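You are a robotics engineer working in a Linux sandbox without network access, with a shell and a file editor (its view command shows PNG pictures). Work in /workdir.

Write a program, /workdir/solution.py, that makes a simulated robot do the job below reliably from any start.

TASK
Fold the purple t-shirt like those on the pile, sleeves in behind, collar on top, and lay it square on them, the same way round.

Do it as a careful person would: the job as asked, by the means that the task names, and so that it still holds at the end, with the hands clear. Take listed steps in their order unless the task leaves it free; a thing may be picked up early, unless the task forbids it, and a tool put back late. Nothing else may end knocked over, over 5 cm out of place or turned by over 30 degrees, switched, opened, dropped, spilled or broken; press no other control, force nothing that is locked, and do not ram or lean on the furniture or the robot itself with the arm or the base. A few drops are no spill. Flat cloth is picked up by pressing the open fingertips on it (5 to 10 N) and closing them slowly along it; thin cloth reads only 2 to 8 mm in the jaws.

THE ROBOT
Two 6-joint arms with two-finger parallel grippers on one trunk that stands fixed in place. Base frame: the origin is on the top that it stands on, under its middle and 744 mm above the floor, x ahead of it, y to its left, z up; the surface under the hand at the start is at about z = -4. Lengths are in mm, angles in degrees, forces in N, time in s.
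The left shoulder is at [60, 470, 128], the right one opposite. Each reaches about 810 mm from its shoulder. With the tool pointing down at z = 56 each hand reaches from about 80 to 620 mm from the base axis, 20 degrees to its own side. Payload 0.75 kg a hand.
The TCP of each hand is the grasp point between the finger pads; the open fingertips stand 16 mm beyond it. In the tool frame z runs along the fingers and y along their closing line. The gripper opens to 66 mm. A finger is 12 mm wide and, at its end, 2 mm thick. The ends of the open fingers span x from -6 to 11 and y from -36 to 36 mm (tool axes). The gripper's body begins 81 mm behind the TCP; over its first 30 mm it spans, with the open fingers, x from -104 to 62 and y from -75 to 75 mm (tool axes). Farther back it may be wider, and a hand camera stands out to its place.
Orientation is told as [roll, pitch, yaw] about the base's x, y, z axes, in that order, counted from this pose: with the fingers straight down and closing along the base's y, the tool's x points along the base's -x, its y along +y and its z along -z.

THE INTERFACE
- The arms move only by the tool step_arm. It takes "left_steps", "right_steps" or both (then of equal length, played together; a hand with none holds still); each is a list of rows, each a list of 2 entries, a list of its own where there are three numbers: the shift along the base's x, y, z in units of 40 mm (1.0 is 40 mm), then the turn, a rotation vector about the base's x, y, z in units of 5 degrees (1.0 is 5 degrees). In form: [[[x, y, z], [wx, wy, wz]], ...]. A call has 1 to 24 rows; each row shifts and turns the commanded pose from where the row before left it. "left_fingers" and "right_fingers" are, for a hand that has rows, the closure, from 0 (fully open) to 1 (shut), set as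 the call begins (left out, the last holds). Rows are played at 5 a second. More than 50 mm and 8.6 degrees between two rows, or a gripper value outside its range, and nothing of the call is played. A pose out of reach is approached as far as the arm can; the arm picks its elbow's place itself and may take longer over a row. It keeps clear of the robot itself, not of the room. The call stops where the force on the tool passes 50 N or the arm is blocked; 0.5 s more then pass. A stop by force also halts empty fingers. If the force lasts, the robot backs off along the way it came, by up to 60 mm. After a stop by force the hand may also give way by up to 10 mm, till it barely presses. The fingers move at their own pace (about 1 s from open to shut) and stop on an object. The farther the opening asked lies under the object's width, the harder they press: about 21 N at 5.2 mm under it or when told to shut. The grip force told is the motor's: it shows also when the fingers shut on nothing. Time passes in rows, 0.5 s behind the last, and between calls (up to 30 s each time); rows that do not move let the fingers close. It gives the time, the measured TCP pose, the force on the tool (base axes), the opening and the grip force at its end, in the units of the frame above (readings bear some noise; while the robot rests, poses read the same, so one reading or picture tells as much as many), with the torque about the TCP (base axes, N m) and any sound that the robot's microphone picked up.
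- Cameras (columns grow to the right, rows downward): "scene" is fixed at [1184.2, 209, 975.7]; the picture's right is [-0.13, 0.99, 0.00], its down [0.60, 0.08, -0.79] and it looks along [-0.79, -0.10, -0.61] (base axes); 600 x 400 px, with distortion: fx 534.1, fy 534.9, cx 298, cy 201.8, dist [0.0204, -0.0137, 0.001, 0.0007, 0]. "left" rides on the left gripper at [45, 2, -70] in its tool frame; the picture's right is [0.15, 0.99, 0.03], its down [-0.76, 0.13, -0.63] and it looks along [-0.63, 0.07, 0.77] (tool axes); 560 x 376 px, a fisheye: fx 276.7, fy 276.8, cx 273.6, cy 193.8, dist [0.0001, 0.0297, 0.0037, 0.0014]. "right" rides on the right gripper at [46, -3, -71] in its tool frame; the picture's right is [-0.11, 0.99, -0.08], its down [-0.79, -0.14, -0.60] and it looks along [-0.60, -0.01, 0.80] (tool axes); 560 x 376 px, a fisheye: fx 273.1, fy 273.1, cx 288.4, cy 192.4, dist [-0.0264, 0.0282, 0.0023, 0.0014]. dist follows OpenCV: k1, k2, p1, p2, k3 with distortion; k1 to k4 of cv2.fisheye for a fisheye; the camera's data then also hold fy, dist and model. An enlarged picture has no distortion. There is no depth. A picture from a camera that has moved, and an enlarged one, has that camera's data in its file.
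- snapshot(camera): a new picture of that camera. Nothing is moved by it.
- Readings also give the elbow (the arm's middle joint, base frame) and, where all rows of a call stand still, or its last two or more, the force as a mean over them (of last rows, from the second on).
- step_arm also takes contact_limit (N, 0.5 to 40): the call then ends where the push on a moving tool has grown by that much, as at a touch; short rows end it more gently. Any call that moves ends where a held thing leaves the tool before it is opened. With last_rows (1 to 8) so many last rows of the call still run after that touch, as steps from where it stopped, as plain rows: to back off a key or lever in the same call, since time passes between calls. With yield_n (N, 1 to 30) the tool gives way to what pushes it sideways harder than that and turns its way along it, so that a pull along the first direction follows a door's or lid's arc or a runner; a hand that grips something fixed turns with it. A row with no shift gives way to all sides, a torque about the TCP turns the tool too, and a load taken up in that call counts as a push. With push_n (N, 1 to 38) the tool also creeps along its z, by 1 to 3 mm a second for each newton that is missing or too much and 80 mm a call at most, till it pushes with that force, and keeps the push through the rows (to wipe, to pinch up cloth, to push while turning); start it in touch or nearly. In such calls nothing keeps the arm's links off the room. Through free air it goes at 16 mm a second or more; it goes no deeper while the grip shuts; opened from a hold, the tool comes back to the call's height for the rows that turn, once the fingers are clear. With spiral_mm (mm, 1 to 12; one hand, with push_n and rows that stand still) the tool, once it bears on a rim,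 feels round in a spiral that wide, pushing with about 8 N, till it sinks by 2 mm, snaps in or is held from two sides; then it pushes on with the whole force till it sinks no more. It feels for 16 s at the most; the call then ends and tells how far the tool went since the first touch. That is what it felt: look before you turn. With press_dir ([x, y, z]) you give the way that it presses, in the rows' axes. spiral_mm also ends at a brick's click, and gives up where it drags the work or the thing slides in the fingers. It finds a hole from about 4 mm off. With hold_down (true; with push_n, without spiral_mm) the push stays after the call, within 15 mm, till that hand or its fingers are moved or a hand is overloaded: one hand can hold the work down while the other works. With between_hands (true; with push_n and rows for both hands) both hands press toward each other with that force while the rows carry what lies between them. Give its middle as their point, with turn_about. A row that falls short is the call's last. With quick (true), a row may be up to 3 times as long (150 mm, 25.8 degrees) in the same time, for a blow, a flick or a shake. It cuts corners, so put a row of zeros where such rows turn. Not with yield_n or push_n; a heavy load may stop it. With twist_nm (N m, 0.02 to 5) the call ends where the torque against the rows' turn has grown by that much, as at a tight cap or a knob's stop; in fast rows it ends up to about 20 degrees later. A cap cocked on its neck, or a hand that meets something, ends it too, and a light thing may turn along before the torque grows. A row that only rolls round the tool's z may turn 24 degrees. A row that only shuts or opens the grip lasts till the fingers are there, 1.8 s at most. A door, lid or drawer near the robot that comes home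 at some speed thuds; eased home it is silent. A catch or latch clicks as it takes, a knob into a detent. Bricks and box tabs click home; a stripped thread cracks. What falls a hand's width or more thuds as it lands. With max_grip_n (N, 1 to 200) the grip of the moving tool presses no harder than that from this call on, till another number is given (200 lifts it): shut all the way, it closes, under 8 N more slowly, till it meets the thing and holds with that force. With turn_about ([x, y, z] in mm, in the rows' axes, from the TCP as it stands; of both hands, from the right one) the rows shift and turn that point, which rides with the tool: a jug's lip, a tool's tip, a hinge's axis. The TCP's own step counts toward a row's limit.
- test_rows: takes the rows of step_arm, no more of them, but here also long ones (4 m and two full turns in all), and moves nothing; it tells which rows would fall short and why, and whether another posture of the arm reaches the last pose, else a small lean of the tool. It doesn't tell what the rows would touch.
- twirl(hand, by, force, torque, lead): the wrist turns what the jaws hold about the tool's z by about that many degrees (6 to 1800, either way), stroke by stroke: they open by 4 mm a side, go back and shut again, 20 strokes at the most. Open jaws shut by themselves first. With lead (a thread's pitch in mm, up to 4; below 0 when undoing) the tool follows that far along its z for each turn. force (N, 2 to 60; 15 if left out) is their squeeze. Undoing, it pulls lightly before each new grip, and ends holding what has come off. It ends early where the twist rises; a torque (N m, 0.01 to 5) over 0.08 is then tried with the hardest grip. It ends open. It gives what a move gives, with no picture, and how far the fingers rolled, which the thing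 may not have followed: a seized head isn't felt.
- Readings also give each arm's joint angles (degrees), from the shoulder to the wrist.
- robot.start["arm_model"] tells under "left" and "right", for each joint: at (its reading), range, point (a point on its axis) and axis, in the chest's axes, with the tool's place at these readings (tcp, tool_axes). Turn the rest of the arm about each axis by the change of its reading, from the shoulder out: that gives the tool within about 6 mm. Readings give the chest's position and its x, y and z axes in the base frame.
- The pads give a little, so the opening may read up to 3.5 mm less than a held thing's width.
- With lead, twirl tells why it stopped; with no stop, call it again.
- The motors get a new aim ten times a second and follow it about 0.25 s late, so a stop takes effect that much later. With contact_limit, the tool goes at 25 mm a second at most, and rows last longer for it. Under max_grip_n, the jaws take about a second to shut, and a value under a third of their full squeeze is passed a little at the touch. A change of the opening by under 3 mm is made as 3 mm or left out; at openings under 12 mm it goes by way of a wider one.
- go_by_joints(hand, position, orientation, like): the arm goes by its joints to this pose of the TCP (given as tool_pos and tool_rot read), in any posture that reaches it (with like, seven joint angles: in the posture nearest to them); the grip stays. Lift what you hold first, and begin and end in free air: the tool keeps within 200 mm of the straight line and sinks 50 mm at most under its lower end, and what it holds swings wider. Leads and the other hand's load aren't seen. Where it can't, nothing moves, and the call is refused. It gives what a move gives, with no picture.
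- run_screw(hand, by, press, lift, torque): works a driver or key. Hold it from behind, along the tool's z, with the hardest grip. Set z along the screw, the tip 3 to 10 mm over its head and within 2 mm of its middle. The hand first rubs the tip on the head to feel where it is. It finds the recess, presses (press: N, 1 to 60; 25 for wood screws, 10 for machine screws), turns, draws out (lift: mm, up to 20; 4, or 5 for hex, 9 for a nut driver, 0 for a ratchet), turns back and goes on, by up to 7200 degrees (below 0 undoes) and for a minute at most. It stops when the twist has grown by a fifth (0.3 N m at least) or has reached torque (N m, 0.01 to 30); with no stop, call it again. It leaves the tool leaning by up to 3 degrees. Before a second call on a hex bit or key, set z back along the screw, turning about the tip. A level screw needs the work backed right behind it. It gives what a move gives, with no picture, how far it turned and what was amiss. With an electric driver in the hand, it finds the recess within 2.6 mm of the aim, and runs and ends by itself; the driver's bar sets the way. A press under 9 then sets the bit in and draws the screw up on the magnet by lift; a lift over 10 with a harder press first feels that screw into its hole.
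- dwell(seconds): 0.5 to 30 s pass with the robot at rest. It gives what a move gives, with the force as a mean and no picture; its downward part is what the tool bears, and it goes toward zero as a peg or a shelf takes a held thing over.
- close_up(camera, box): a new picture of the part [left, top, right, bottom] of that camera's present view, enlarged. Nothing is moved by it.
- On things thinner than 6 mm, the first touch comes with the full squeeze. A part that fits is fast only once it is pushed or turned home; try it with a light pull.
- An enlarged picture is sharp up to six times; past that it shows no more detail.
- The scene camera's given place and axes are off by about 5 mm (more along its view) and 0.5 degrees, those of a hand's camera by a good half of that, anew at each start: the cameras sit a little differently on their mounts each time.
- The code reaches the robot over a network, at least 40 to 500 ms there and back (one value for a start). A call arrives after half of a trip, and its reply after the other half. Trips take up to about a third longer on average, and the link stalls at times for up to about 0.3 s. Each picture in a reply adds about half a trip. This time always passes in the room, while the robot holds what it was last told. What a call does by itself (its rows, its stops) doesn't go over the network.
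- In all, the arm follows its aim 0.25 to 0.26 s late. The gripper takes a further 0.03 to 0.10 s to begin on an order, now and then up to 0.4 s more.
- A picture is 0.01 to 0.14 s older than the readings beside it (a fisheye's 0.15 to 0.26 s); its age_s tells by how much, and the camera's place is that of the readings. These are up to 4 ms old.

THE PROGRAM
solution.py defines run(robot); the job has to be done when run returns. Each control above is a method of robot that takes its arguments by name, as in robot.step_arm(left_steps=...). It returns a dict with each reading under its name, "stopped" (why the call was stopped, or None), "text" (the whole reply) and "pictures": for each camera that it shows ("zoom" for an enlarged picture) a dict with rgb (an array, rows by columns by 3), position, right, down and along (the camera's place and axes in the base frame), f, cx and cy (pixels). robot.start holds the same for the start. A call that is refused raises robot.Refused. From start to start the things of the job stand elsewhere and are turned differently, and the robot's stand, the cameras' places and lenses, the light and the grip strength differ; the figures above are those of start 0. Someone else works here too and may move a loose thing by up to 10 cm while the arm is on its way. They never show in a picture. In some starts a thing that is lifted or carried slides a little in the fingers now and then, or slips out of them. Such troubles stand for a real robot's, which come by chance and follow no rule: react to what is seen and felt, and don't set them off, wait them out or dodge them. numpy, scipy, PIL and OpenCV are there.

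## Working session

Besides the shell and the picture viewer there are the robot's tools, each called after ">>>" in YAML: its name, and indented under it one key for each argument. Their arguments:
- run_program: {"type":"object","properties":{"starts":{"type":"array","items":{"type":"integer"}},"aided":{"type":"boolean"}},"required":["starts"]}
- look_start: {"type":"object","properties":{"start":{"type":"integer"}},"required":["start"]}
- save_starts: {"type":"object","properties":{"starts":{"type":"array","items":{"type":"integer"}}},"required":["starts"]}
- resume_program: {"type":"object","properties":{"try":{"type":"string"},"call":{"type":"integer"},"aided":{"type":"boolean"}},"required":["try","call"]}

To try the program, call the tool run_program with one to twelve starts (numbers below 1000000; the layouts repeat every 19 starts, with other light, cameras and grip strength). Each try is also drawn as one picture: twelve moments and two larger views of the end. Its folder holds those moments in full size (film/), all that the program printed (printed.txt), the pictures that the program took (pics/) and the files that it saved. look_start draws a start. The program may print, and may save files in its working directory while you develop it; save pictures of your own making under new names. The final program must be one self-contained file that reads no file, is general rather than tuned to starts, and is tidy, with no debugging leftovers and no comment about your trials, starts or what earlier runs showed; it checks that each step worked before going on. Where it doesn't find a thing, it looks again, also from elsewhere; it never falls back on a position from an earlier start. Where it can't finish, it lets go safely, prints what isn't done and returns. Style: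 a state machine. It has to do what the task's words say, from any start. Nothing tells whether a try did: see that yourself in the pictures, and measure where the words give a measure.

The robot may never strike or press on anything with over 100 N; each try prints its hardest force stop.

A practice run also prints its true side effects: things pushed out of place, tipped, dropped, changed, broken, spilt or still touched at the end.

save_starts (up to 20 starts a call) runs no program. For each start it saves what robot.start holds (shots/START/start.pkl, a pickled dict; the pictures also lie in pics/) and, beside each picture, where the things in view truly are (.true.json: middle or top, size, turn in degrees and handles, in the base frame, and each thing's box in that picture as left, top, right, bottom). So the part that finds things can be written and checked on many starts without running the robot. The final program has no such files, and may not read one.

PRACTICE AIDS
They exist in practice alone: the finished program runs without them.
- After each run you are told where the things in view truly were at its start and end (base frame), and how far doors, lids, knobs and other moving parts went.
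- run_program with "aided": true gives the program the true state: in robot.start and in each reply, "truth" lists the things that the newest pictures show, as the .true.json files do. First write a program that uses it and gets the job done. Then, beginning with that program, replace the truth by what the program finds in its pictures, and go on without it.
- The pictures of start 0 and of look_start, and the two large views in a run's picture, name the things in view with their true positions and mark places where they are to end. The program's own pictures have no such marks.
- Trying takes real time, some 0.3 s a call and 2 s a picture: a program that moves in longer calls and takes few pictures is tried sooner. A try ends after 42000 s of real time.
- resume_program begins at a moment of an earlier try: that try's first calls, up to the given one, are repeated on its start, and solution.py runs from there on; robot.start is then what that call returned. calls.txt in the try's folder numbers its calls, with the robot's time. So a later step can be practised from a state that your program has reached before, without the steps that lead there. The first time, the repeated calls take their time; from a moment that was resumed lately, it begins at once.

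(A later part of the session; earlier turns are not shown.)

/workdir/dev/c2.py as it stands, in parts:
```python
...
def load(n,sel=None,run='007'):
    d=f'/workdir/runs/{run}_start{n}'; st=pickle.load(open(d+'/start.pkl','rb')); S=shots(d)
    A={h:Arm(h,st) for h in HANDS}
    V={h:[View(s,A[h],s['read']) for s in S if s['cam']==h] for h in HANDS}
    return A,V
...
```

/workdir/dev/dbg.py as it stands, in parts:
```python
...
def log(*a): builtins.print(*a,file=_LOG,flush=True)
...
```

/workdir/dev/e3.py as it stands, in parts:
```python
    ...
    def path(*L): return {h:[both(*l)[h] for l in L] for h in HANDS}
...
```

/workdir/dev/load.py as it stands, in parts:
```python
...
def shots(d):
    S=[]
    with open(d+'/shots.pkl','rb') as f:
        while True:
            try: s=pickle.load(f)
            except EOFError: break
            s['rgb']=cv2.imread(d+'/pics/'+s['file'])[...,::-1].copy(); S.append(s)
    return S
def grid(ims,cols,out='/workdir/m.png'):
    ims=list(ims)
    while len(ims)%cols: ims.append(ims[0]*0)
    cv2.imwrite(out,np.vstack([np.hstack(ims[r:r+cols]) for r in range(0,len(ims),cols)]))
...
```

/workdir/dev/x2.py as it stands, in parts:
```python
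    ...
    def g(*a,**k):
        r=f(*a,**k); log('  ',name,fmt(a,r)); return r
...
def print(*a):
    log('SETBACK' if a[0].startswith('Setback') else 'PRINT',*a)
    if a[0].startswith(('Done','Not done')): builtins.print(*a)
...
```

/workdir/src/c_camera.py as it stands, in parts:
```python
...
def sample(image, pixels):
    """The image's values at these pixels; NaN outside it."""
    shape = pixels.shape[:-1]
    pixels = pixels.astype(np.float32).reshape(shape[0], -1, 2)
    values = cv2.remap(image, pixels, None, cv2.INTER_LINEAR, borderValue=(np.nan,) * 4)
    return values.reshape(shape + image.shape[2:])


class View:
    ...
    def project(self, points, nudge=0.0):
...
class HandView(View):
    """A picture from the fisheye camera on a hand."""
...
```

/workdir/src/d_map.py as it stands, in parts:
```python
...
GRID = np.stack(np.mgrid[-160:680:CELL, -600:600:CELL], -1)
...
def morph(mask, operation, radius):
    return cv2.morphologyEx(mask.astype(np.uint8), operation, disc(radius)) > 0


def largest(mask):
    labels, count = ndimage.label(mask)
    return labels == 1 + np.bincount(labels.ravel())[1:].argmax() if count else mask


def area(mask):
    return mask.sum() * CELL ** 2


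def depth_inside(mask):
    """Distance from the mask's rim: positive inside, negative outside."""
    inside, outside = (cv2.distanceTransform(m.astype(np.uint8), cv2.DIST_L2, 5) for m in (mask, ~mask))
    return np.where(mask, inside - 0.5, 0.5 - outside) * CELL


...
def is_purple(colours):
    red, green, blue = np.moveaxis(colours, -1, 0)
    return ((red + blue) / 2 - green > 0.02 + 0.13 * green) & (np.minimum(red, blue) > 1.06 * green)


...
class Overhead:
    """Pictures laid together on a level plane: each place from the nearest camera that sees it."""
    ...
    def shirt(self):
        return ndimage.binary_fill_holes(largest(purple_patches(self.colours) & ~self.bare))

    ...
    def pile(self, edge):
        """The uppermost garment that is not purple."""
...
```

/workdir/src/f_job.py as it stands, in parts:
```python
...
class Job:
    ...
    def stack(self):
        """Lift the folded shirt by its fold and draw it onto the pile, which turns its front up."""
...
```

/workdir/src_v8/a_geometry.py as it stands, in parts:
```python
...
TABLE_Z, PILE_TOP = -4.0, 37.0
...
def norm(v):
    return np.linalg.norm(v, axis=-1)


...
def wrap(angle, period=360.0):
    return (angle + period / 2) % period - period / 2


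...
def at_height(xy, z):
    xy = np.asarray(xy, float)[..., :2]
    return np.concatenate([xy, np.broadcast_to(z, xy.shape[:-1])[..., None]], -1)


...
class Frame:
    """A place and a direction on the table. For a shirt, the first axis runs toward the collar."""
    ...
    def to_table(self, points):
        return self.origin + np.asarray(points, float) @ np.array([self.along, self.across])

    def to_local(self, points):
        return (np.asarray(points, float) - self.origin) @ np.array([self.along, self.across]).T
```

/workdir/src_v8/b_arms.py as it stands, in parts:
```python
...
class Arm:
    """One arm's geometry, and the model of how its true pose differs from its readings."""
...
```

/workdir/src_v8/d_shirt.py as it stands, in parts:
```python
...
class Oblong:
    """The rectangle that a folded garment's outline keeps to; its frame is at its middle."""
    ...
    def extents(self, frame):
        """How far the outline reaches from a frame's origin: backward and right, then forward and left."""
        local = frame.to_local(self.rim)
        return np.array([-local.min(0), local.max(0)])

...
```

```bash
cd /workdir; cat dev/dbg.py dev/x2.py dev/r1.py dev/e18.py dev/e19.py; cat dev/v8.py dev/v9.py dev/st2.sh
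```

```text
# ---- development aids
import os, time, pickle, builtins, inspect
np.set_printoptions(suppress=True,precision=1,linewidth=200)
_LOG=open('log.txt','w') if '/runs/' in os.getcwd() else None
def log(*a): builtins.print(*a,file=_LOG,flush=True)
def start_no(): return int(os.getcwd().split('start')[-1].split('_')[0])
class Spy:
    def __init__(s,robot): s._r=robot; s.start=robot.start; s.Refused=robot.Refused; s.n=0; s.t0=time.time(); s.last=robot.start; s.truth=robot.start.get('truth'); s.k=0; s.tag=''
    def shirt(s):
        for t in s.truth or []:
            if 'purple' in t['name']: return t
    def __getattr__(s,name):
        f=getattr(s._r,name)
        def g(**kw):
            r=f(**kw); s.n+=1
            if r.get('truth'): s.truth=r['truth']
            who='<'.join(x.function for x in inspect.stack(0)[1:6] if x.function not in('move','go','shift','<module>','run','main'))
            if 'time' in r and name not in('snapshot','close_up','test_rows'):
                s.last=r
                extra=[l for l in r['text'].split('\n') if not l.startswith(('time','left_','right_','chest')) and 'joints allow' not in l]
                log('#%d %s w%.0f t%.1f %s'%(s.n,who,time.time()-s.t0,r['time'],' '.join('%s %s F%s g%s/%.0f'%(h[0].upper(),np.round(r[h+'_tool_pos']).astype(int).tolist(),list(r[h+'_wrist_force']),r[h+'_finger_gap'],r[h+'_grasp_force']) for h in HANDS if h+'_steps' in kw)),('EXTRA '+str(extra)) if extra else '')
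            elif name in('snapshot','close_up'):
                pic=dict(next(iter(r['pictures'].values()))); pic.pop('rgb'); pic.update(cam=kw['camera'],zoom=name=='close_up',n=s.n,who=who,tag=s.tag,truth=r.get('truth'),read={k:v for k,v in s.last.items() if k not in('pictures','text','truth')})
                pic['file']=max((x for x in os.listdir('pics') if x.endswith('.png')),key=lambda x:int(x.split('_')[0]))
                with open('shots.pkl','ab') as o: pickle.dump(pic,o)
            else: log('#%d %s %s'%(s.n,name,r['text'][:300]))
            return r
        return g
def tomap(p): return np.stack([(600-np.asarray(p)[...,1])/2,(680-np.asarray(p)[...,0])/2],-1)-1
def save_map(J,R,tag):
    t=R.shirt(); im=(J.overhead.colours[::-1,::-1,::-1]*250).clip(0,255).astype(np.uint8).copy()
    if t:
        for i,p in enumerate(t['own_corners']+[t['neck']]): cv2.circle(im,tuple(tomap(p).astype(int).tolist()),2,[(0,0,255),(0,160,255),(255,0,0),(255,200,0),(0,200,0)][i],-1)
    cv2.putText(im,tag+(' %.2f top %d'%(t['lies_open'],t['top_z']) if t else ''),(110,95),0,.5,(0,0,255),1)
    log('LOOK',tag,area(J.mask),t and {k:t[k] for k in ('own_corners','neck','top_z','lies_open')})
    cv2.imwrite('map%02d.png'%R.k,im[60:390,60:540])
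def spy_on(cls,name,fmt):
    f=getattr(cls,name)
    def g(*a,**k):
        r=f(*a,**k); log('  ',name,fmt(a,r)); return r
    setattr(cls,name,g)
spy_on(Worker,'stretch',lambda a,r:round(r))
spy_on(Job,'site',lambda a,r:(r.origin,r.angle))
spy_on(Oblong,'__init__',lambda a,r:(a[0].size,a[0].frame.origin,round(a[0].frame.angle),'beyond %.0f'%a[0].beyond(a[0].rim).max()))
spy_on(Shirt,'__init__',lambda a,r:(round(a[0].score),a[0].frame.angle))
_so=slide_of
def slide_of(*a):
    r=_so(*a); log('   slide_of',a[2],a[6:],r); return r
SPY=[None]
def zoom(R,st,centre,half=230):
    p=st['pictures']['scene']; d=np.array(centre,float)-p['position']; z=d@p['along']
    u,v=p['cx']+p['f']*(d@p['right'])/z,p['cy']+p['f']*(d@p['down'])/z; w=p['f']*half/z; h=w*2/3
    u=np.clip(u,w,600-w); v=np.clip(v,h,400-h); R.close_up(camera='scene',box=[int(u-w),int(v-h),int(u+w),int(v+h)])
_move=Hands.move
def _m(self,route,**k):
    tr=[round(float(self.trouble(p))) for p in route]
    if max(tr)>0: log('   TROUBLE',tr,route[int(np.argmax(tr))])
    _move(self,route,**k)
    with open('arms.pkl','ab') as o: pickle.dump((SPY[0].n,{h:(a.pose,a.commanded,a.lead) for h,a in self.arms.items()}),o)
    if np.max(k.get('pace',45))<40 and len(route)>1: log('   landed',{h:(p,self.tip(h)-p[:3]) for h,p in route[-1].items()})
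Hands.move=_m
_flaws=flaws
def flaws(l,m):
    r=_flaws(l,m); log('CHECK',' '.join('%s=%.0f'%(k.split()[0],v[0]) for k,v in m.items()),'BAD' if r else 'ok')
    if 'turned' in m:
        J=SPY[1]; zoom(SPY[0],SPY[0].start,np.r_[J.pile.frame.origin,50]); SPY.append(1)
        if len(SPY)-2<VARIANT.get('cycles',0): return ['forced']
        if len(SPY)-2>=VARIANT.get('most',9): return []
    return r
_cs=collar_strength
def collar_strength(*a):
    r=_cs(*a); log('   collar',round(float(r),3)); return r
_cal=calibrate
def calibrate(*a):
    r=_cal(*a); log('   inliers',r); return r
_step=Job.step; _survey=Worker.survey; _run=run; LAST=['start']
def step(J,state):
    R=SPY[0]; SPY[1:2]=[J]; k=R.k
    if time.time()-R.t0>WALL: log('LIMIT',state); raise GiveUp('wall')
    log('STATE',state); nxt=_step(J,state)
    if R.k>k and state!='prepare': save_map(J,R,LAST[0])
    if not state.startswith(('check','prepare')): LAST[0]=state
    if state=='prepare': pickle.dump({h:J.hands.arms[h].errors for h in HANDS},open('errors.pkl','wb'))
    return nxt
def survey(*a,**k):
    R=SPY[0]; R.k+=1; R.tag='%02d%s'%(R.k,LAST[0])
    try: return _survey(*a,**k)
    finally: R.tag=''
Job.step=step; Worker.survey=survey
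def print(*a):
    log('SETBACK' if a[0].startswith('Setback') else 'PRINT',*a)
    if a[0].startswith(('Done','Not done')): builtins.print(*a)
def run(robot):
    VARIANT.update(variant(start_no())); log(VARIANT)
    pickle.dump({k:v for k,v in robot.start.items()},open('start.pkl','wb'))
    SPY[0]=Spy(robot); _run(SPY[0])
# resume harness
def _prep(J):
    old='/workdir/runs/%s_start%d'%(VARIANT['old'],start_no())
    E=pickle.load(open(old+'/errors.pkl','rb'))
    for h in HANDS: J.hands.arms[h].errors=E[h]; J.hands.arms[h].take_over(J.hands.reading)
    if os.path.exists(old+'/arms.pkl'):
        with open(old+'/arms.pkl','rb') as f:
            t=J.hands.reading['time']; n=min((abs(float(l.split()[1])-t),int(l.split()[0])) for l in open(old+'/calls.txt') if l[0].isdigit() and 'step_arm' in l)[1]
            while True:
                k,A=pickle.load(f)
                if k==n: break
        for h,a in J.hands.arms.items(): a.pose,a.commanded,a.lead=A[h]
    else:
        t=J.hands.reading['time']; P=None
        for l in open(old+'/log.txt'):
            if l.startswith('   landed'): P=eval(l[10:],{'array':np.array})
            if l.startswith('#') and ' t' in l and float(l.split()[3][1:])>=t-0.3: break
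        class Fake:
            Refused=KeyError
            def step_arm(s,**k): return J.hands.reading
        real,J.hands.robot=J.hands.robot,Fake()
        for h,a in J.hands.arms.items(): a.step_to(P[h][0],True)
        J.hands.let_go(HANDS); J.hands.robot=real
        log('   resumed',{h:J.hands.arms[h].true_pose(J.hands.reading)-J.hands.pose(h) for h in HANDS})
    J.tries['spread']=J.tries['shake_out']=99; J.tries['recover']=10
    views=J.hands.survey(VIEWPOINTS[0])
    J.edge=Overhead(views,TABLE_Z).front_edge()
    O=Overhead(views,PILE_TOP-7); mask=O.pile(J.edge); p=Oblong(mask)
    J.pile=J.hands.pile=max(p,Oblong(mask,p.frame.angle+180),key=lambda o:collar_strength(O,o))
    J.size=J.pile.size; J.width=J.size[1]-5
    J.hem_hand,J.collar_hand=HANDS if J.pile.frame.origin[1]>0 else HANDS[::-1]
    J.far=-SIDE[J.collar_hand]
    class S: frame=Frame([0,0],90*SIDE[J.hem_hand])
    J.strip=S
    return VARIANT['state']
Job.prepare=_prep
_run2=run
def run(robot):
    VARIANT.update(variant(start_no()))
    st=pickle.load(open('/workdir/runs/%s_start%d/start.pkl'%(VARIANT['old'],start_no()),'rb'))
    class R:
        start=dict(st,**{k:v for k,v in robot.start.items() if k!='pictures'}); Refused=robot.Refused
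        def __getattr__(s,n): return getattr(robot,n)
    _run2(R())
_m2=Hands.move
def _film(self,route,pace=45.0,**k):
    who=inspect.stack(0)[1].function
    if who in VARIANT.get('film',()) and len(route)>2:
        pace=np.broadcast_to(pace,len(route))
        cuts=[0]+[c for c in VARIANT.get('cuts',[2]) if c<len(route) and len(route)>4]+[len(route)]
        for i,j in zip(cuts,cuts[1:]):
            p=route[j-1]; _m2(self,route[i:j],pace=pace[i:j],**k); 
            c=(p['left'][:3]+p['right'][:3])/2; zoom(SPY[0],SPY[0].start,np.r_[c[:2],max(60,c[2]-90)],260); F=SPY[1].pile.frame; T=SPY[0].shirt(); loc=lambda p:np.r_[F.to_local(p[:2]),p[2]].round().astype(int); log('AT hand',loc(c),'neck',loc(T['neck']),'hem',loc(T['own_corners'][0]),loc(T['own_corners'][1]),'pile',[loc(t['centre']) for t in SPY[0].truth if 'folded' in t['name']][:1])
    else: _m2(self,route,pace=pace,**k)
Hands.move=_film
VARIANT={}
WALL=4500
STARTS=[222,224,225,226,227,229,233,234,235,236,240,244]
def variant(n):
    i=STARTS.index(n) if n in STARTS else n
    v=dict(most=1,inset=20,depth=17,drop=15,end=25,pull=2,opening=42,pace=30,lay=18)
    v.update([{},dict(depth=21,opening=48,drop=18,end=30),dict(pace=45,lay=28)][i%3]); return v
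VARIANT={}
WALL=4500
P0='(drop,drop-5,0),(.75*drop,.7*drop,15),(.4*drop,.42*drop,30),(25,44,35),(0,25,35)'
P1='(drop,drop,0),(.55*drop,.72*drop,15),(.26*drop,.42*drop,30),(14,44,35),(0,25,35)'
P2='(drop-38,drop+5,0),(.45*drop,.72*drop,15),(.18*drop,.42*drop,30),(10,44,35),(0,25,35)'
P3='(drop-38,drop+5,10),(.45*drop,.72*drop,30),(.18*drop,.42*drop,45),(10,44,55),(0,22,55)'
def variant(n):
    k=int(os.getcwd().split('runs/')[-1][:3]) if 'runs/' in os.getcwd() else 0
    v=dict(old='027',state='check_packet',film=['stack'],cuts=[3,5],cycles=1,most=1,inset=20,depth=17,drop=15,end=25,pull=2,opening=42,pace=30,lay=18,path=P2)
    v.update({31:dict(path=P3,end=21)}.get(k,{})); return v
"""v8.py dirs...: zooms and the close pile view of resumed tries"""
import sys
dirs=sys.argv[1:]; sys.argv=['','none','1']
src=open('/workdir/dev/v6.py').read().split('for s in starts:')[0]; exec(src)
rows=[]
for n in dirs:
    d=glob.glob(f'/workdir/runs/{n}*')[0]; P=pile_view(d,0.9); h=P.shape[0]
    Z=[cv2.resize(cv2.imread(f),(int(h*1.5),h),interpolation=cv2.INTER_AREA)[:,20:-20] for f in sorted(glob.glob(d+'/pics/*zoom.png'))]
    r=np.hstack(Z+[P]); cv2.putText(r,n,(3,13),0,.5,(0,255,255),1); rows.append(r)
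    print(n,[l.strip() for l in open(d+'/log.txt') if l.startswith(('CHECK','SETBACK'))][-1])
w=max(r.shape[1] for r in rows); grid([np.pad(r,((0,0),(0,w-r.shape[1]),(0,0))) for r in rows],1)
"""v9.py RUN [starts]: every look at the stack: scene zoom + top view"""
from load import *
src=open('v6.py').read(); exec(src[src.index('def pile_view'):src.index('for s in starts')])
run=sys.argv[1]; k=float(os.environ.get('K',.72)); ims=[]
for s in sys.argv[2:] or sorted((d.split('start')[-1] for d in glob.glob(f'/workdir/runs/{run}_start*')),key=int):
    d=f'/workdir/runs/{run}_start{s}'; Z=[x for x in shots(d) if x['zoom'] and 'check_stack' in x['who']]
    for i,z in enumerate(Z):
        t=pile_view(d,k,i); h=t.shape[0]; im=cv2.resize(z['rgb'][...,::-1],(h*3//2,h),interpolation=cv2.INTER_AREA)[:,h//5:-h//5]; im=(im*1.35).clip(0,255).astype(np.uint8)
        cv2.putText(im,f'{s}.{i}',(3,13),0,.5,(0,255,255),1); ims.append(np.hstack([im,t[:,h//14:-h//14]]))
grid(ims,2000//ims[0].shape[1])
for d in $(ls -d /workdir/runs/$1_start* | sort -V); do echo ${d##*start} $(grep -E '^STATE [^cp]|__init__ \([0-9-]|^CHECK|SETBACK|LIMIT' $d/log.txt | sed -E 's/.*__init__ \(([0-9-]+),.*/\1/; s/STATE lay_side.*/LS/; s/STATE lay_by.*/SH/; s/STATE fold_f.*/F1/; s/STATE fold_s.*/F2/; s/STATE spread/SP/; s/STATE //; s/CHECK //; s/outline=[0-9]+ front=0//; s/([a-z])[a-z\x27]+=/\1/g; s/ ok$//; s/SETBACK Setback in//; s/; the comm.*//'); done
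```

```bash
cd /workdir; sed -i 's/lay=18,path=P2)/lay=18,path=P1)/' dev/e19.py; cat src/*.py dev/dbg.py dev/x2.py dev/r1.py dev/e19.py > solution.py; python -c "import ast;ast.parse(open('solution.py').read())"
```

```text
(no output)
```

>>> resume_program:
  try: "027_start225"
  call: 158
  aided: true

```text
start 225: the program ran to its end; ended at 269 s after 39 calls; force stops 0; side effects: none; picture: runs/034_start225/film.png
truly, at the start (base frame, mm): purple t-shirt middle [259.0, -211.0, 24.0], its own corners (two of the hem, then the upper outer ends) [[243.0, -202.0, 0.0], [265.0, -264.0, 0.0], [280.0, -304.0, 4.0], [207.0, -127.0, 0.0]], the middle of its top edge [238.0, -324.0, 0.0], 24% lying open; folded t-shirt middle [274.0, 292.0, 30.0], turned 110.0 degrees; folded t-shirt middle [265.0, 285.0, 9.0], turned 108.0 degrees
truly, at the end (base frame, mm): purple t-shirt middle [285.0, 299.0, 59.0], its own corners (two of the hem, then the upper outer ends) [[225.0, 225.0, 44.0], [206.0, 320.0, 51.0], [262.0, 247.0, 55.0], [230.0, 340.0, 68.0]], the middle of its top edge [170.0, 266.0, 41.0], 25% lying open; folded t-shirt middle [284.0, 286.0, 30.0], turned 107.0 degrees; folded t-shirt middle [275.0, 276.0, 9.0], turned 104.0 degrees
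Done: the purple t-shirt lies folded on the pile.
```

>>> resume_program:
  try: "027_start234"
  call: 187
  aided: true

```text
start 234: the program ran to its end; ended at 352 s after 42 calls; force stops 0; side effects: none; picture: runs/035_start234/film.png
truly, at the start (base frame, mm): purple t-shirt middle [210.0, 207.0, 23.0], its own corners (two of the hem, then the upper outer ends) [[228.0, 201.0, -2.0], [192.0, 257.0, -2.0], [169.0, 292.0, 2.0], [279.0, 136.0, -2.0]], the middle of its top edge [206.0, 322.0, -2.0], 24% lying open; folded t-shirt middle [288.0, -322.0, 28.0], turned -68.0 degrees; folded t-shirt middle [296.0, -309.0, 7.0], turned -71.0 degrees
truly, at the end (base frame, mm): purple t-shirt middle [268.0, -327.0, 55.0], its own corners (two of the hem, then the upper outer ends) [[304.0, -247.0, 42.0], [367.0, -375.0, 43.0], [297.0, -274.0, 71.0], [301.0, -330.0, 43.0]], the middle of its top edge [377.0, -288.0, 43.0], 28% lying open; folded t-shirt middle [288.0, -322.0, 28.0], turned -68.0 degrees; folded t-shirt middle [296.0, -309.0, 7.0], turned -71.0 degrees
Done: the purple t-shirt lies folded on the pile.
```

```bash
cd /workdir/dev; python v8.py 029 034 035
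```

```text
029 CHECK edge=7 size=13 turned=2 sticking=9 print=15 print's=119 collar=3 ok
034 CHECK edge=6 size=8 turned=-2 sticking=14 print=5 print's=109 collar=-6 ok
035 CHECK edge=10 size=17 turned=1 sticking=2 print=-16 print's=125 collar=-3 ok
```

View /workdir/m.png

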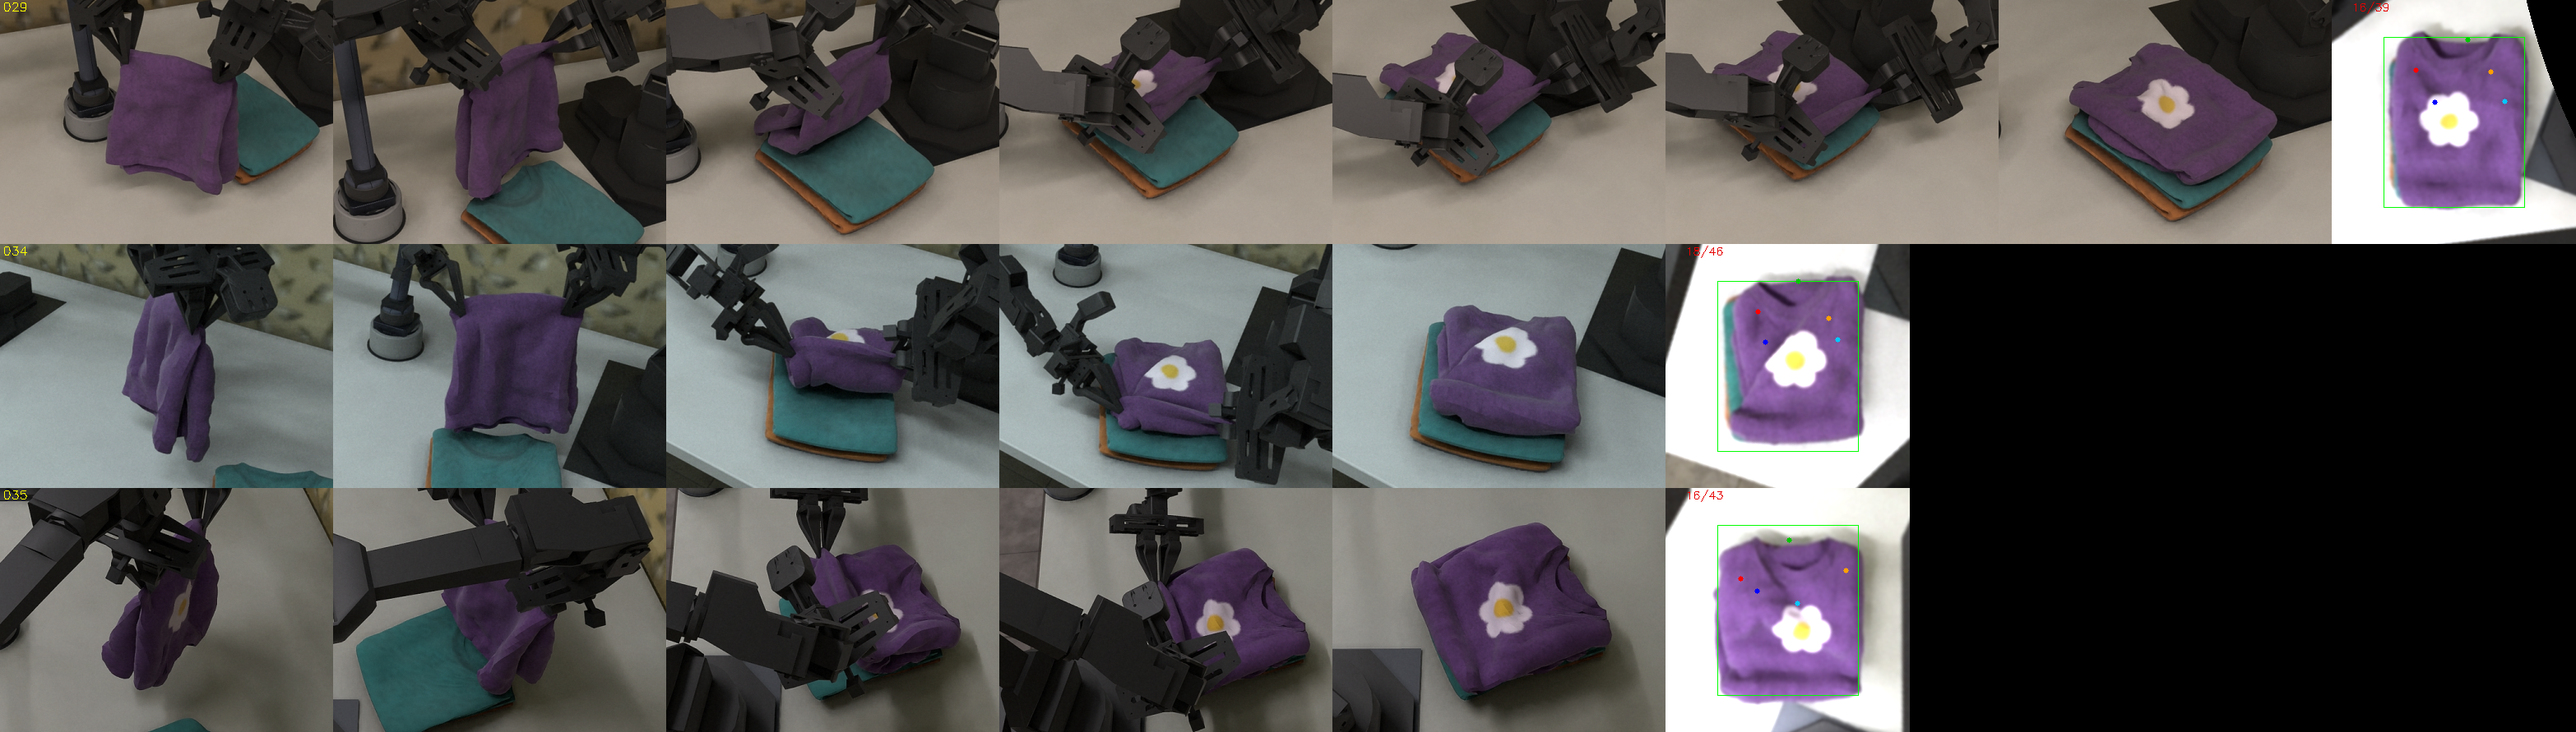

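```bash
cd /workdir/dev; K=0.95 python v9.py 027; cat v6.py; cat load.py; sh st2.sh 027
```

```text
"""v6.py RUN scale [starts]: strip, packet, close look at the pile (with the true pile)"""
from load import *
import os
run,k=sys.argv[1],float(sys.argv[2])
starts=sys.argv[3:] or sorted((d.split('start')[-1] for d in glob.glob(f'/workdir/runs/{run}_start*')),key=int)
SZ={'fold_second_side':(8,470),'halve':(14,300)}
Hh=330; rows=[]
def pile_view(d,k,which=-1):
    st=pickle.load(open(d+'/start.pkl','rb')); E=pickle.load(open(d+'/errors.pkl','rb'))
    S=[s for s in shots(d) if s['cam']!='scene' and not s['tag'] and 'check_stack' in s['who']]
    n=len(np.arange(-165,165,1/k))
    if not S: return np.zeros((n,n,3),np.uint8)
    s=S[which]; A=Arm(s['cam'],st); A.errors=E[s['cam']]; V=HandView(s,A,s['read'])
    P=max((t for t in s['truth'] if 'folded' in t['name']),key=lambda t:t['centre'][2]); T=[t for t in s['truth'] if 'purple' in t['name']][0]
    F=Frame(P['centre'],P['yaw']+90); a=-np.arange(-165,165,1/k); loc=np.stack(np.meshgrid(a,a,indexing='ij'),-1)
    im=(np.nan_to_num(sample(V.colours,V.project(at_height(F.to_table(loc),P['centre'][2]+22))))[...,::-1]*300).clip(0,255).astype(np.uint8).copy()
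    px=lambda p:tuple(((165-np.asarray(p)[::-1])*k).round().astype(int).tolist())
    cv2.rectangle(im,px([114.5,94.5]),px([-114.5,-94.5]),(0,255,0),1)
    for i,p in enumerate(T['own_corners']+[T['neck']]): cv2.circle(im,px(F.to_local(p[:2])),3,[(0,0,255),(0,160,255),(255,0,0),(255,200,0),(0,200,0)][i],-1)
    cv2.putText(im,'%d/%d'%(T['centre'][2]-P['centre'][2]-11,T['top_z']-P['centre'][2]-11),(24,13),0,.45,(0,0,230),1)
    return im
for s in starts:
    d=f'/workdir/runs/{run}_start{s}'; L=looks(d); ims=[]
    for t in SZ:
        z,w=SZ[t]; c=[x for x in L if x[2:]==t]
        if not c: ims.append(np.zeros((len(np.arange(0,Hh,1/k)),len(np.arange(0,w,1/k)),3),np.uint8)); continue
        V,T=L[c[int(os.environ.get("W",-1))]]; O=Overhead(V,TABLE_Z+z); P=GRID[O.shirt()]; m=np.round((P.min(0)+P.max(0))/2)
        C=Canvas(O,k,(m[0]-Hh/2,m[0]+Hh/2),(m[1]-w/2,m[1]+w/2),300); C.truth(T); ims.append(C.im)
        if t!='halve': C.text(s+' '+' '.join(str(v) for v in eval(open(d+'/log.txt').readline()).values()))
    ims.append(pile_view(d,k))
    h=min(i.shape[0] for i in ims); rows.append(np.hstack([i[:h] for i in ims]))
h,w=min(r.shape[0] for r in rows),min(r.shape[1] for r in rows)
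grid([r[:h,:w] for r in rows],max(1,2000//w))
import sys,pickle,glob,os
sys.path.insert(0,'/workdir/dev')
exec(''.join(open(f).read() for f in sorted(glob.glob('/workdir/src/*.py'))))
np.set_printoptions(suppress=True,precision=1,linewidth=200)
def shots(d):
    S=[]
    with open(d+'/shots.pkl','rb') as f:
        while True:
            try: s=pickle.load(f)
            except EOFError: break
            s['rgb']=cv2.imread(d+'/pics/'+s['file'])[...,::-1].copy(); S.append(s)
    return S
def grid(ims,cols,out='/workdir/m.png'):
    ims=list(ims)
    while len(ims)%cols: ims.append(ims[0]*0)
    cv2.imwrite(out,np.vstack([np.hstack(ims[r:r+cols]) for r in range(0,len(ims),cols)]))
def looks(d):
    """{tag: (views, truth)} of a run."""
    st=pickle.load(open(d+'/start.pkl','rb')); E=pickle.load(open(d+'/errors.pkl','rb'))
    A={h:Arm(h,st) for h in HANDS}
    for h in HANDS: A[h].errors=E[h]
    out={}
    with open(d+'/shots.pkl','rb') as f:
        while True:
            try: s=pickle.load(f)
            except EOFError: break
            if s['tag'] and s['cam']!='scene' and not s['zoom']:
                s['rgb']=cv2.imread(d+'/pics/'+s['file'])[...,::-1].copy()
                e=out.setdefault(s['tag'],[[],None]); e[0].insert(0,HandView(s,A[s['cam']],s['read']))
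                for t in s['truth'] or []:
                    if 'purple' in t['name']: e[1]=t
    return out
class Canvas:
    def __init__(s,O,k=1.0,x=(0,580),y=(-400,400),gain=235):
        s.k=k;s.x=x;s.y=y
        X,Y=np.meshgrid(np.arange(x[1],x[0],-1/k),np.arange(y[1],y[0],-1/k),indexing='ij')
        s.im=(np.nan_to_num(sample(O.colours,cells(np.stack([X,Y],-1))))[...,::-1]*gain).clip(0,255).astype(np.uint8).copy()
    def px(s,p): p=np.asarray(p,float); return np.round(np.stack([(s.y[1]-p[...,1]),(s.x[1]-p[...,0])],-1)*s.k*4).astype(np.int32)
    def line(s,P,c=(0,255,0),closed=True): cv2.polylines(s.im,[s.px(P)],closed,c,1,cv2.LINE_AA,2)
    def dot(s,p,c=(0,0,255),r=3): cv2.circle(s.im,tuple(s.px(np.asarray(p)[:2]).tolist()),int(r*4),c,-1,cv2.LINE_AA,2)
    def text(s,t,row=0): cv2.putText(s.im,t,(3,13+14*row),0,.45,(0,0,230),1)
    def truth(s,t):
        if t:
            for i,p in enumerate(t['own_corners']+[t['neck']]): s.dot(p,[(0,0,255),(0,160,255),(255,0,0),(255,200,0),(0,200,0)][i],2.5)
222 SP 1068 LS 1184 LS 1341 LS 1244 F1 1446 n0 w152 F2 w2 s5 halve l-3 w6 s2 stack e13 s20 t4 s12 p6 p124 c-15
224 SP 1067 LS 1286 LS 1329 F1 1480 n3 w156 F2 w-20 s4 BAD reopen 1480 n6 w160 F2 w-17 s33 BAD reopen 1479 n6 w166 F2 w-20 s7 halve l-10 w-20 s10 BAD shake_out SP SP LIMIT check_shirt
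225 SP 934 LS 1254 LS 1304 F1 1476 n3 w165 F2 w-1 s6 halve l3 w10 s4 stack e16 s18 t-0 s15 p-4 p105 c-12 BAD
226 SP 820 LS 1199 LS 1293 F1 1151 n0 w221 BAD 1034 LS 991 SH 774 LS 1012 SH 1001 LS 914 LS 1190 LS 1241 F1 1447 n3 w158 F2 w2 s7 halve LIMIT check_packet
227 SP 1145 LS 1467 LS 1229 F1 1433 n6 w166 F2 w-6 s6 halve l-1 w5 s2 stack e16 s10 t2 s5 p7 p130 c3
229 SP 944 LS 1300 LS 1038 LS 876 LS 1198 LS 1116 F1 1299 n6 w151 BAD 1086 SH 751 LS 887 LS 931 LS 806 LS 1024 F1 LIMIT check_first_side
233 SP 1183 LS 1448 LS 1156 LS 1134 F1 1389 n-9 w153 F2 w-10 s9 halve l-2 w0 s4 stack e19 s17 t-1 s9 p-8 p136 c-3
234 SP 1170 LS 1364 LS 1184 LS 1215 F1 1331 n-0 w158 F2 w4 s4 halve l-4 w14 s4 stack e14 s18 t3 s5 p-17 p127 c-6
235 SP 1094 LS 1328 LS 1220 LS 1342 F1 1420 n6 w162 F2 w4 s7 halve l5 w13 s3 stack e14 s17 t-0 s7 p-5 p131 c3
236 SP 814 LS 1113 LS 1274 F1 1410 n6 w164 F2 w-4 s4 halve l2 w-2 s3 stack e10 s6 t-0 s10 p14 p112 c3
240 SP 869 LS 1126 LS 1233 F1 1467 n-3 w169 F2 w-0 s5 halve l7 w2 s5 stack e7 s6 t2 s7 p7 p126 c3
244 SP 1049 LS 1361 LS 1254 F1 1441 n0 w150 F2 w-3 s4 halve l3 w-2 s7 stack e17 s19 t5 s12 p3 p119 c0
```

View /workdir/m.png

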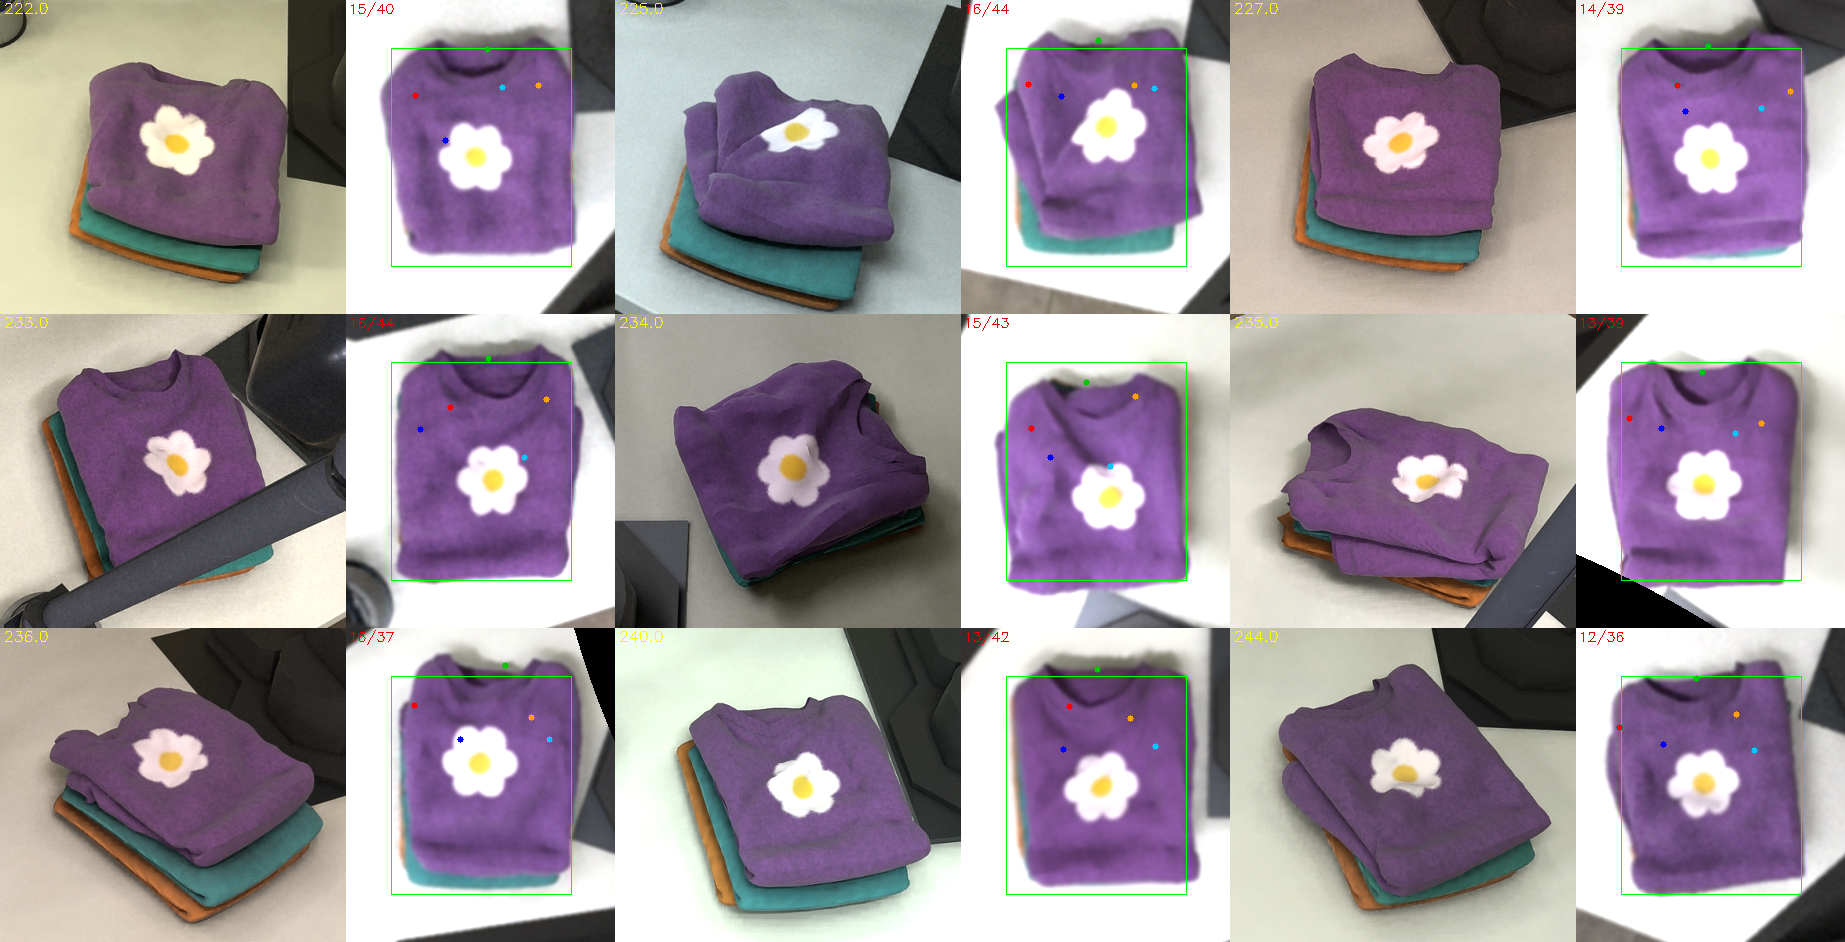

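```bash
cd /workdir/dev; cat > t31.py <<'E'
"""t31.py RUNS: final edges against the true pile, pile measure bias, drag"""
from load import *
import re
for run in sys.argv[1:]:
  for d in sorted(glob.glob(f'/workdir/runs/{run}_start*'),key=lambda d:int(d.split('start')[-1])):
    if not os.path.exists(d+'/shots.pkl'): continue
    S=[]
    with open(d+'/shots.pkl','rb') as f:
        while True:
            try: S.append(pickle.load(f))
            except EOFError: break
    st=pickle.load(open(d+'/start.pkl','rb')); E=pickle.load(open(d+'/errors.pkl','rb'))
    def V(s):
        s['rgb']=cv2.imread(d+'/pics/'+s['file'])[...,::-1].copy(); A=Arm(s['cam'],st); A.errors=E[s['cam']]; return HandView(s,A,s['read'])
    top=lambda s:max((t for t in s['truth'] if 'folded' in t['name']),key=lambda t:t['centre'][2])
    var=eval(open(d+'/log.txt').readline()); pre=None
    for s in S:
        if s['cam']=='scene' or s['tag'] or 'view_over' not in s['who']: continue
        if 'check_stack' not in s['who']: pre=s; continue
        if pre is None: continue
        P0,P=top(pre),top(s); F=Frame(P['centre'],P['yaw']+90); F0=Frame(P0['centre'],P0['yaw']+90)
        try:
            M=Oblong(Overhead([V(pre)],PILE_TOP-7).pile(Frame([600,0],0)),F.angle)
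            K=Oblong(Overhead([V(s)],PILE_TOP+13).shirt(),F.angle)
        except Exception as e: continue
        bias=M.frame.origin-F0.origin
        e=K.extents(Frame(F.origin+bias,F.angle))-[114.5,94.5]
        T=[t for t in s['truth'] if 'purple' in t['name']][0]
        print(d.split('/')[-1],'L%2d'%(int(d.split('start')[-1])%19),'dir %4d'%wrap(F.angle),'end',var.get('end'),'bias',bias.round(),'drag',F0.to_local(F.origin).round(),'fold %3d collar %3d right %3d left %3d'%(e[0,0],e[1,0],e[0,1],e[1,1]),'mid',F.to_local(T['centre'][:2]).round(),'neck',F.to_local(T['neck'][:2]).round(),'h %d/%d'%(T['centre'][2]-P['centre'][2]-11,T['top_z']-P['centre'][2]-11),'pz',P['centre'][2],T.get('size'))
E
python t31.py 024 025 026 027 029 034 035 2>&1 | grep -v Warn
```

```text
025_start204 L14 dir -178 end 26 bias [5. 3.] drag [0. 0.] fold -15 collar  12 right   9 left   8 mid [-0. -2.] neck [115.  19.] h 16/45 pz 25.0 None
026_start209 L 0 dir  173 end 23 bias [3. 0.] drag [-18.   2.] fold -24 collar  18 right  10 left  11 mid [11. -1.] neck [124.  13.] h 13/39 pz 27.0 None
026_start210 L 1 dir  -23 end 23 bias [-9.  2.] drag [0. 0.] fold  -1 collar  10 right  31 left  11 mid [-7. -3.] neck [112.  16.] h 11/38 pz 24.0 None
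026_start210 L 1 dir  -23 end 23 bias [-9.  2.] drag [0. 0.] fold  -7 collar  14 right  26 left   2 mid [ -3. -10.] neck [115. -18.] h 14/40 pz 24.0 None
026_start211 L 2 dir -174 end 23 bias [5. 2.] drag [0. 0.] fold -14 collar   8 right  15 left  22 mid [-2. -1.] neck [108.  17.] h 12/36 pz 27.0 None
026_start212 L 3 dir  161 end 23 bias [7. 1.] drag [0. 0.] fold -14 collar   7 right  18 left   6 mid [ -1. -12.] neck [114. -14.] h 11/33 pz 27.0 None
026_start212 L 3 dir  161 end 23 bias [ 5. -1.] drag [0. 0.] fold  -5 collar  10 right  16 left  25 mid [ 0. -1.] neck [112. -16.] h 12/39 pz 27.0 None
026_start213 L 4 dir -174 end 23 bias [ 8. -0.] drag [0. 0.] fold  13 collar   5 right  14 left  11 mid [-19.  -0.] neck [100. -11.] h 13/39 pz 26.0 None
026_start214 L 5 dir  -25 end 23 bias [-10.   4.] drag [0. 0.] fold   7 collar   4 right   3 left  15 mid [-16.   6.] neck [104.  16.] h 13/37 pz 22.0 None
026_start215 L 6 dir   22 end 23 bias [-9. -5.] drag [0. 0.] fold  -2 collar  13 right  12 left  42 mid [-2. 14.] neck [113. -17.] h 11/38 pz 28.0 None
026_start215 L 6 dir   22 end 23 bias [-9. -5.] drag [0. 0.] fold  -5 collar   5 right   6 left   2 mid [-14.   6.] neck [109.  -7.] h 15/44 pz 28.0 None
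026_start216 L 7 dir   34 end 23 bias [-2. -1.] drag [0. 0.] fold  -2 collar   7 right  12 left  18 mid [-14.   7.] neck [101. -10.] h 12/37 pz 30.0 None
026_start216 L 7 dir   34 end 23 bias [-2. -2.] drag [0. 0.] fold   3 collar  18 right  26 left  35 mid [-3.  1.] neck [117. -32.] h 11/38 pz 30.0 None
026_start217 L 8 dir -161 end 23 bias [8. 2.] drag [-14.   2.] fold -24 collar  20 right  18 left   9 mid [  9. -13.] neck [122.  -8.] h 13/36 pz 30.0 None
026_start218 L 9 dir -157 end 23 bias [ 5. -2.] drag [0. 0.] fold   4 collar   4 right  13 left  17 mid [-17.  -0.] neck [103.   7.] h 14/41 pz 21.0 None
026_start218 L 9 dir -157 end 23 bias [ 5. -2.] drag [0. 0.] fold -11 collar   7 right   2 left  11 mid [-6. -3.] neck [106. -24.] h 14/33 pz 21.0 None
026_start220 L11 dir -163 end 23 bias [3. 4.] drag [0. 0.] fold  -9 collar  10 right   6 left   7 mid [-7. -4.] neck [111.  -3.] h 14/37 pz 26.0 None
026_start221 L12 dir -175 end 23 bias [3. 2.] drag [0. 0.] fold -15 collar  13 right  24 left  10 mid [ 2. -8.] neck [115.  15.] h 11/33 pz 23.0 None
027_start222 L13 dir  177 end 25 bias [2. 2.] drag [0. 0.] fold -14 collar  10 right   3 left  11 mid [-2. -1.] neck [114.  -7.] h 15/40 pz 31.0 None
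027_start225 L16 dir -169 end 25 bias [3. 3.] drag [-24.  14.] fold -33 collar  23 right  13 left  11 mid [ 17. -12.] neck [123.  -2.] h 16/44 pz 30.0 None
027_start227 L18 dir  154 end 30 bias [ 4. -0.] drag [-2.  0.] fold -12 collar  21 right   4 left   3 mid [ 5. -6.] neck [117.   2.] h 14/39 pz 27.0 None
027_start233 L 5 dir  -25 end 25 bias [-8.  0.] drag [0. 0.] fold  -7 collar  19 right   6 left  -4 mid [-8. -2.] neck [118.  -8.] h 16/44 pz 22.0 None
027_start234 L 6 dir   22 end 30 bias [-11.  -5.] drag [0. 0.] fold   3 collar  -1 right   0 left  11 mid [-20.   7.] neck [94. 11.] h 15/43 pz 28.0 None
027_start235 L 7 dir   34 end 25 bias [-5. -1.] drag [0. 0.] fold   4 collar   6 right  -2 left  12 mid [-16.  11.] neck [104.   9.] h 13/39 pz 30.0 None
027_start236 L 8 dir -161 end 25 bias [8. 3.] drag [-22.   0.] fold -28 collar  29 right   9 left  -9 mid [ 13. -12.] neck [127. -26.] h 16/37 pz 30.0 None
027_start240 L12 dir -178 end 30 bias [5. 5.] drag [-11.   1.] fold -15 collar  13 right   5 left  -4 mid [ -0. -12.] neck [122.  -1.] h 13/42 pz 23.0 None
027_start244 L16 dir -160 end 25 bias [3. 2.] drag [0. 0.] fold  -3 collar  18 right   0 left  14 mid [-6.  3.] neck [112.  16.] h 12/36 pz 30.0 None
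029_start236 L 8 dir -160 end 25 bias [8. 3.] drag [-6. -0.] fold  -5 collar  13 right   4 left  -7 mid [-5. -9.] neck [111. -18.] h 16/39 pz 30.0 None
034_start225 L16 dir -163 end 25 bias [3. 3.] drag [-7.  9.] fold -14 collar   9 right   5 left -13 mid [ -5. -12.] neck [115. -14.] h 18/46 pz 30.0 None
035_start234 L 6 dir   22 end 25 bias [-11.  -5.] drag [0. 0.] fold  -1 collar  -7 right   5 left   4 mid [-20.   3.] neck [95. -2.] h 16/43 pz 28.0 None
```

```bash
cd /workdir/dev; cat > t32.py <<'E'
"""t32.py RUNS: smoothness measures of the final look"""
from load import *
ims=[]
for run in sys.argv[1:]:
  for d in sorted(glob.glob(f'/workdir/runs/{run}_start*'),key=lambda d:int(d.split('start')[-1])):
    if not os.path.exists(d+'/shots.pkl'): continue
    S=[]
    with open(d+'/shots.pkl','rb') as f:
        while True:
            try: S.append(pickle.load(f))
            except EOFError: break
    st=pickle.load(open(d+'/start.pkl','rb')); E=pickle.load(open(d+'/errors.pkl','rb'))
    def V(s):
        s['rgb']=cv2.imread(d+'/pics/'+s['file'])[...,::-1].copy(); A=Arm(s['cam'],st); A.errors=E[s['cam']]; return HandView(s,A,s['read'])
    top=lambda s:max((t for t in s['truth'] if 'folded' in t['name']),key=lambda t:t['centre'][2])
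    for s in S:
        if s['cam']=='scene' or s['tag'] or 'check_stack' not in s['who']: continue
        P=top(s); v=V(s); O=Overhead([v],PILE_TOP+13); M=O.shirt(); K=Oblong(M,P['yaw']+90)
        T=[t for t in s['truth'] if 'purple' in t['name']][0]
        loc=K.frame.to_local(GRID)
        pr=morph(M & ~is_purple(O.colours) & (O.colours.max(-1) > 0.6), cv2.MORPH_OPEN, 4); pr=largest(pr)
        inner=(depth_inside(M)>16)&~morph(pr,cv2.MORPH_DILATE,8)&(norm(loc-[K.size[0]/2+10,0])>80)
        sh=np.log(O.colours.sum(-1)+.02); g=lambda a,k:ndimage.gaussian_filter(a*inner,k)/(ndimage.gaussian_filter(inner*1.0,k)+1e-6)
        r=(g(sh,.7)-g(sh,5))[inner]
        ev=np.sqrt(np.linalg.eigvalsh(np.cov(GRID[pr].T)))
        k=.8; a=-np.arange(-135,135,1/k); L=np.stack(np.meshgrid(a,a[12:-12],indexing='ij'),-1)
        c=np.nan_to_num(sample(v.colours,v.project(at_height(K.frame.to_table(L),PILE_TOP+13))))
        im=(c[...,::-1]/np.median(O.colours[inner].max(-1))*185).clip(0,255).astype(np.uint8).copy()
        for i,t in enumerate([d.split('/')[-1].replace('start','')+' %d/%d'%(T['centre'][2]-P['centre'][2]-11,T['top_z']-P['centre'][2]-11),'r%.0f q%.0f a%d e%.0f'%(1000*r.std(),-1000*np.percentile(r,2),area(pr)/100,100*ev[1]/ev[0]-100)]):
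            cv2.putText(im,t,(3,12+i*198),0,.45,(0,0,0),3);cv2.putText(im,t,(3,12+i*198),0,.45,(0,255,255),1)
        ims.append((r.std(),im))
grid([i for _,i in sorted(ims,key=lambda x:x[0])],9)
E
python t32.py 025 026 027 028 029 030 031 032 033 034 035 2>&1 | grep -v Warn
```

```text
(no output)
```

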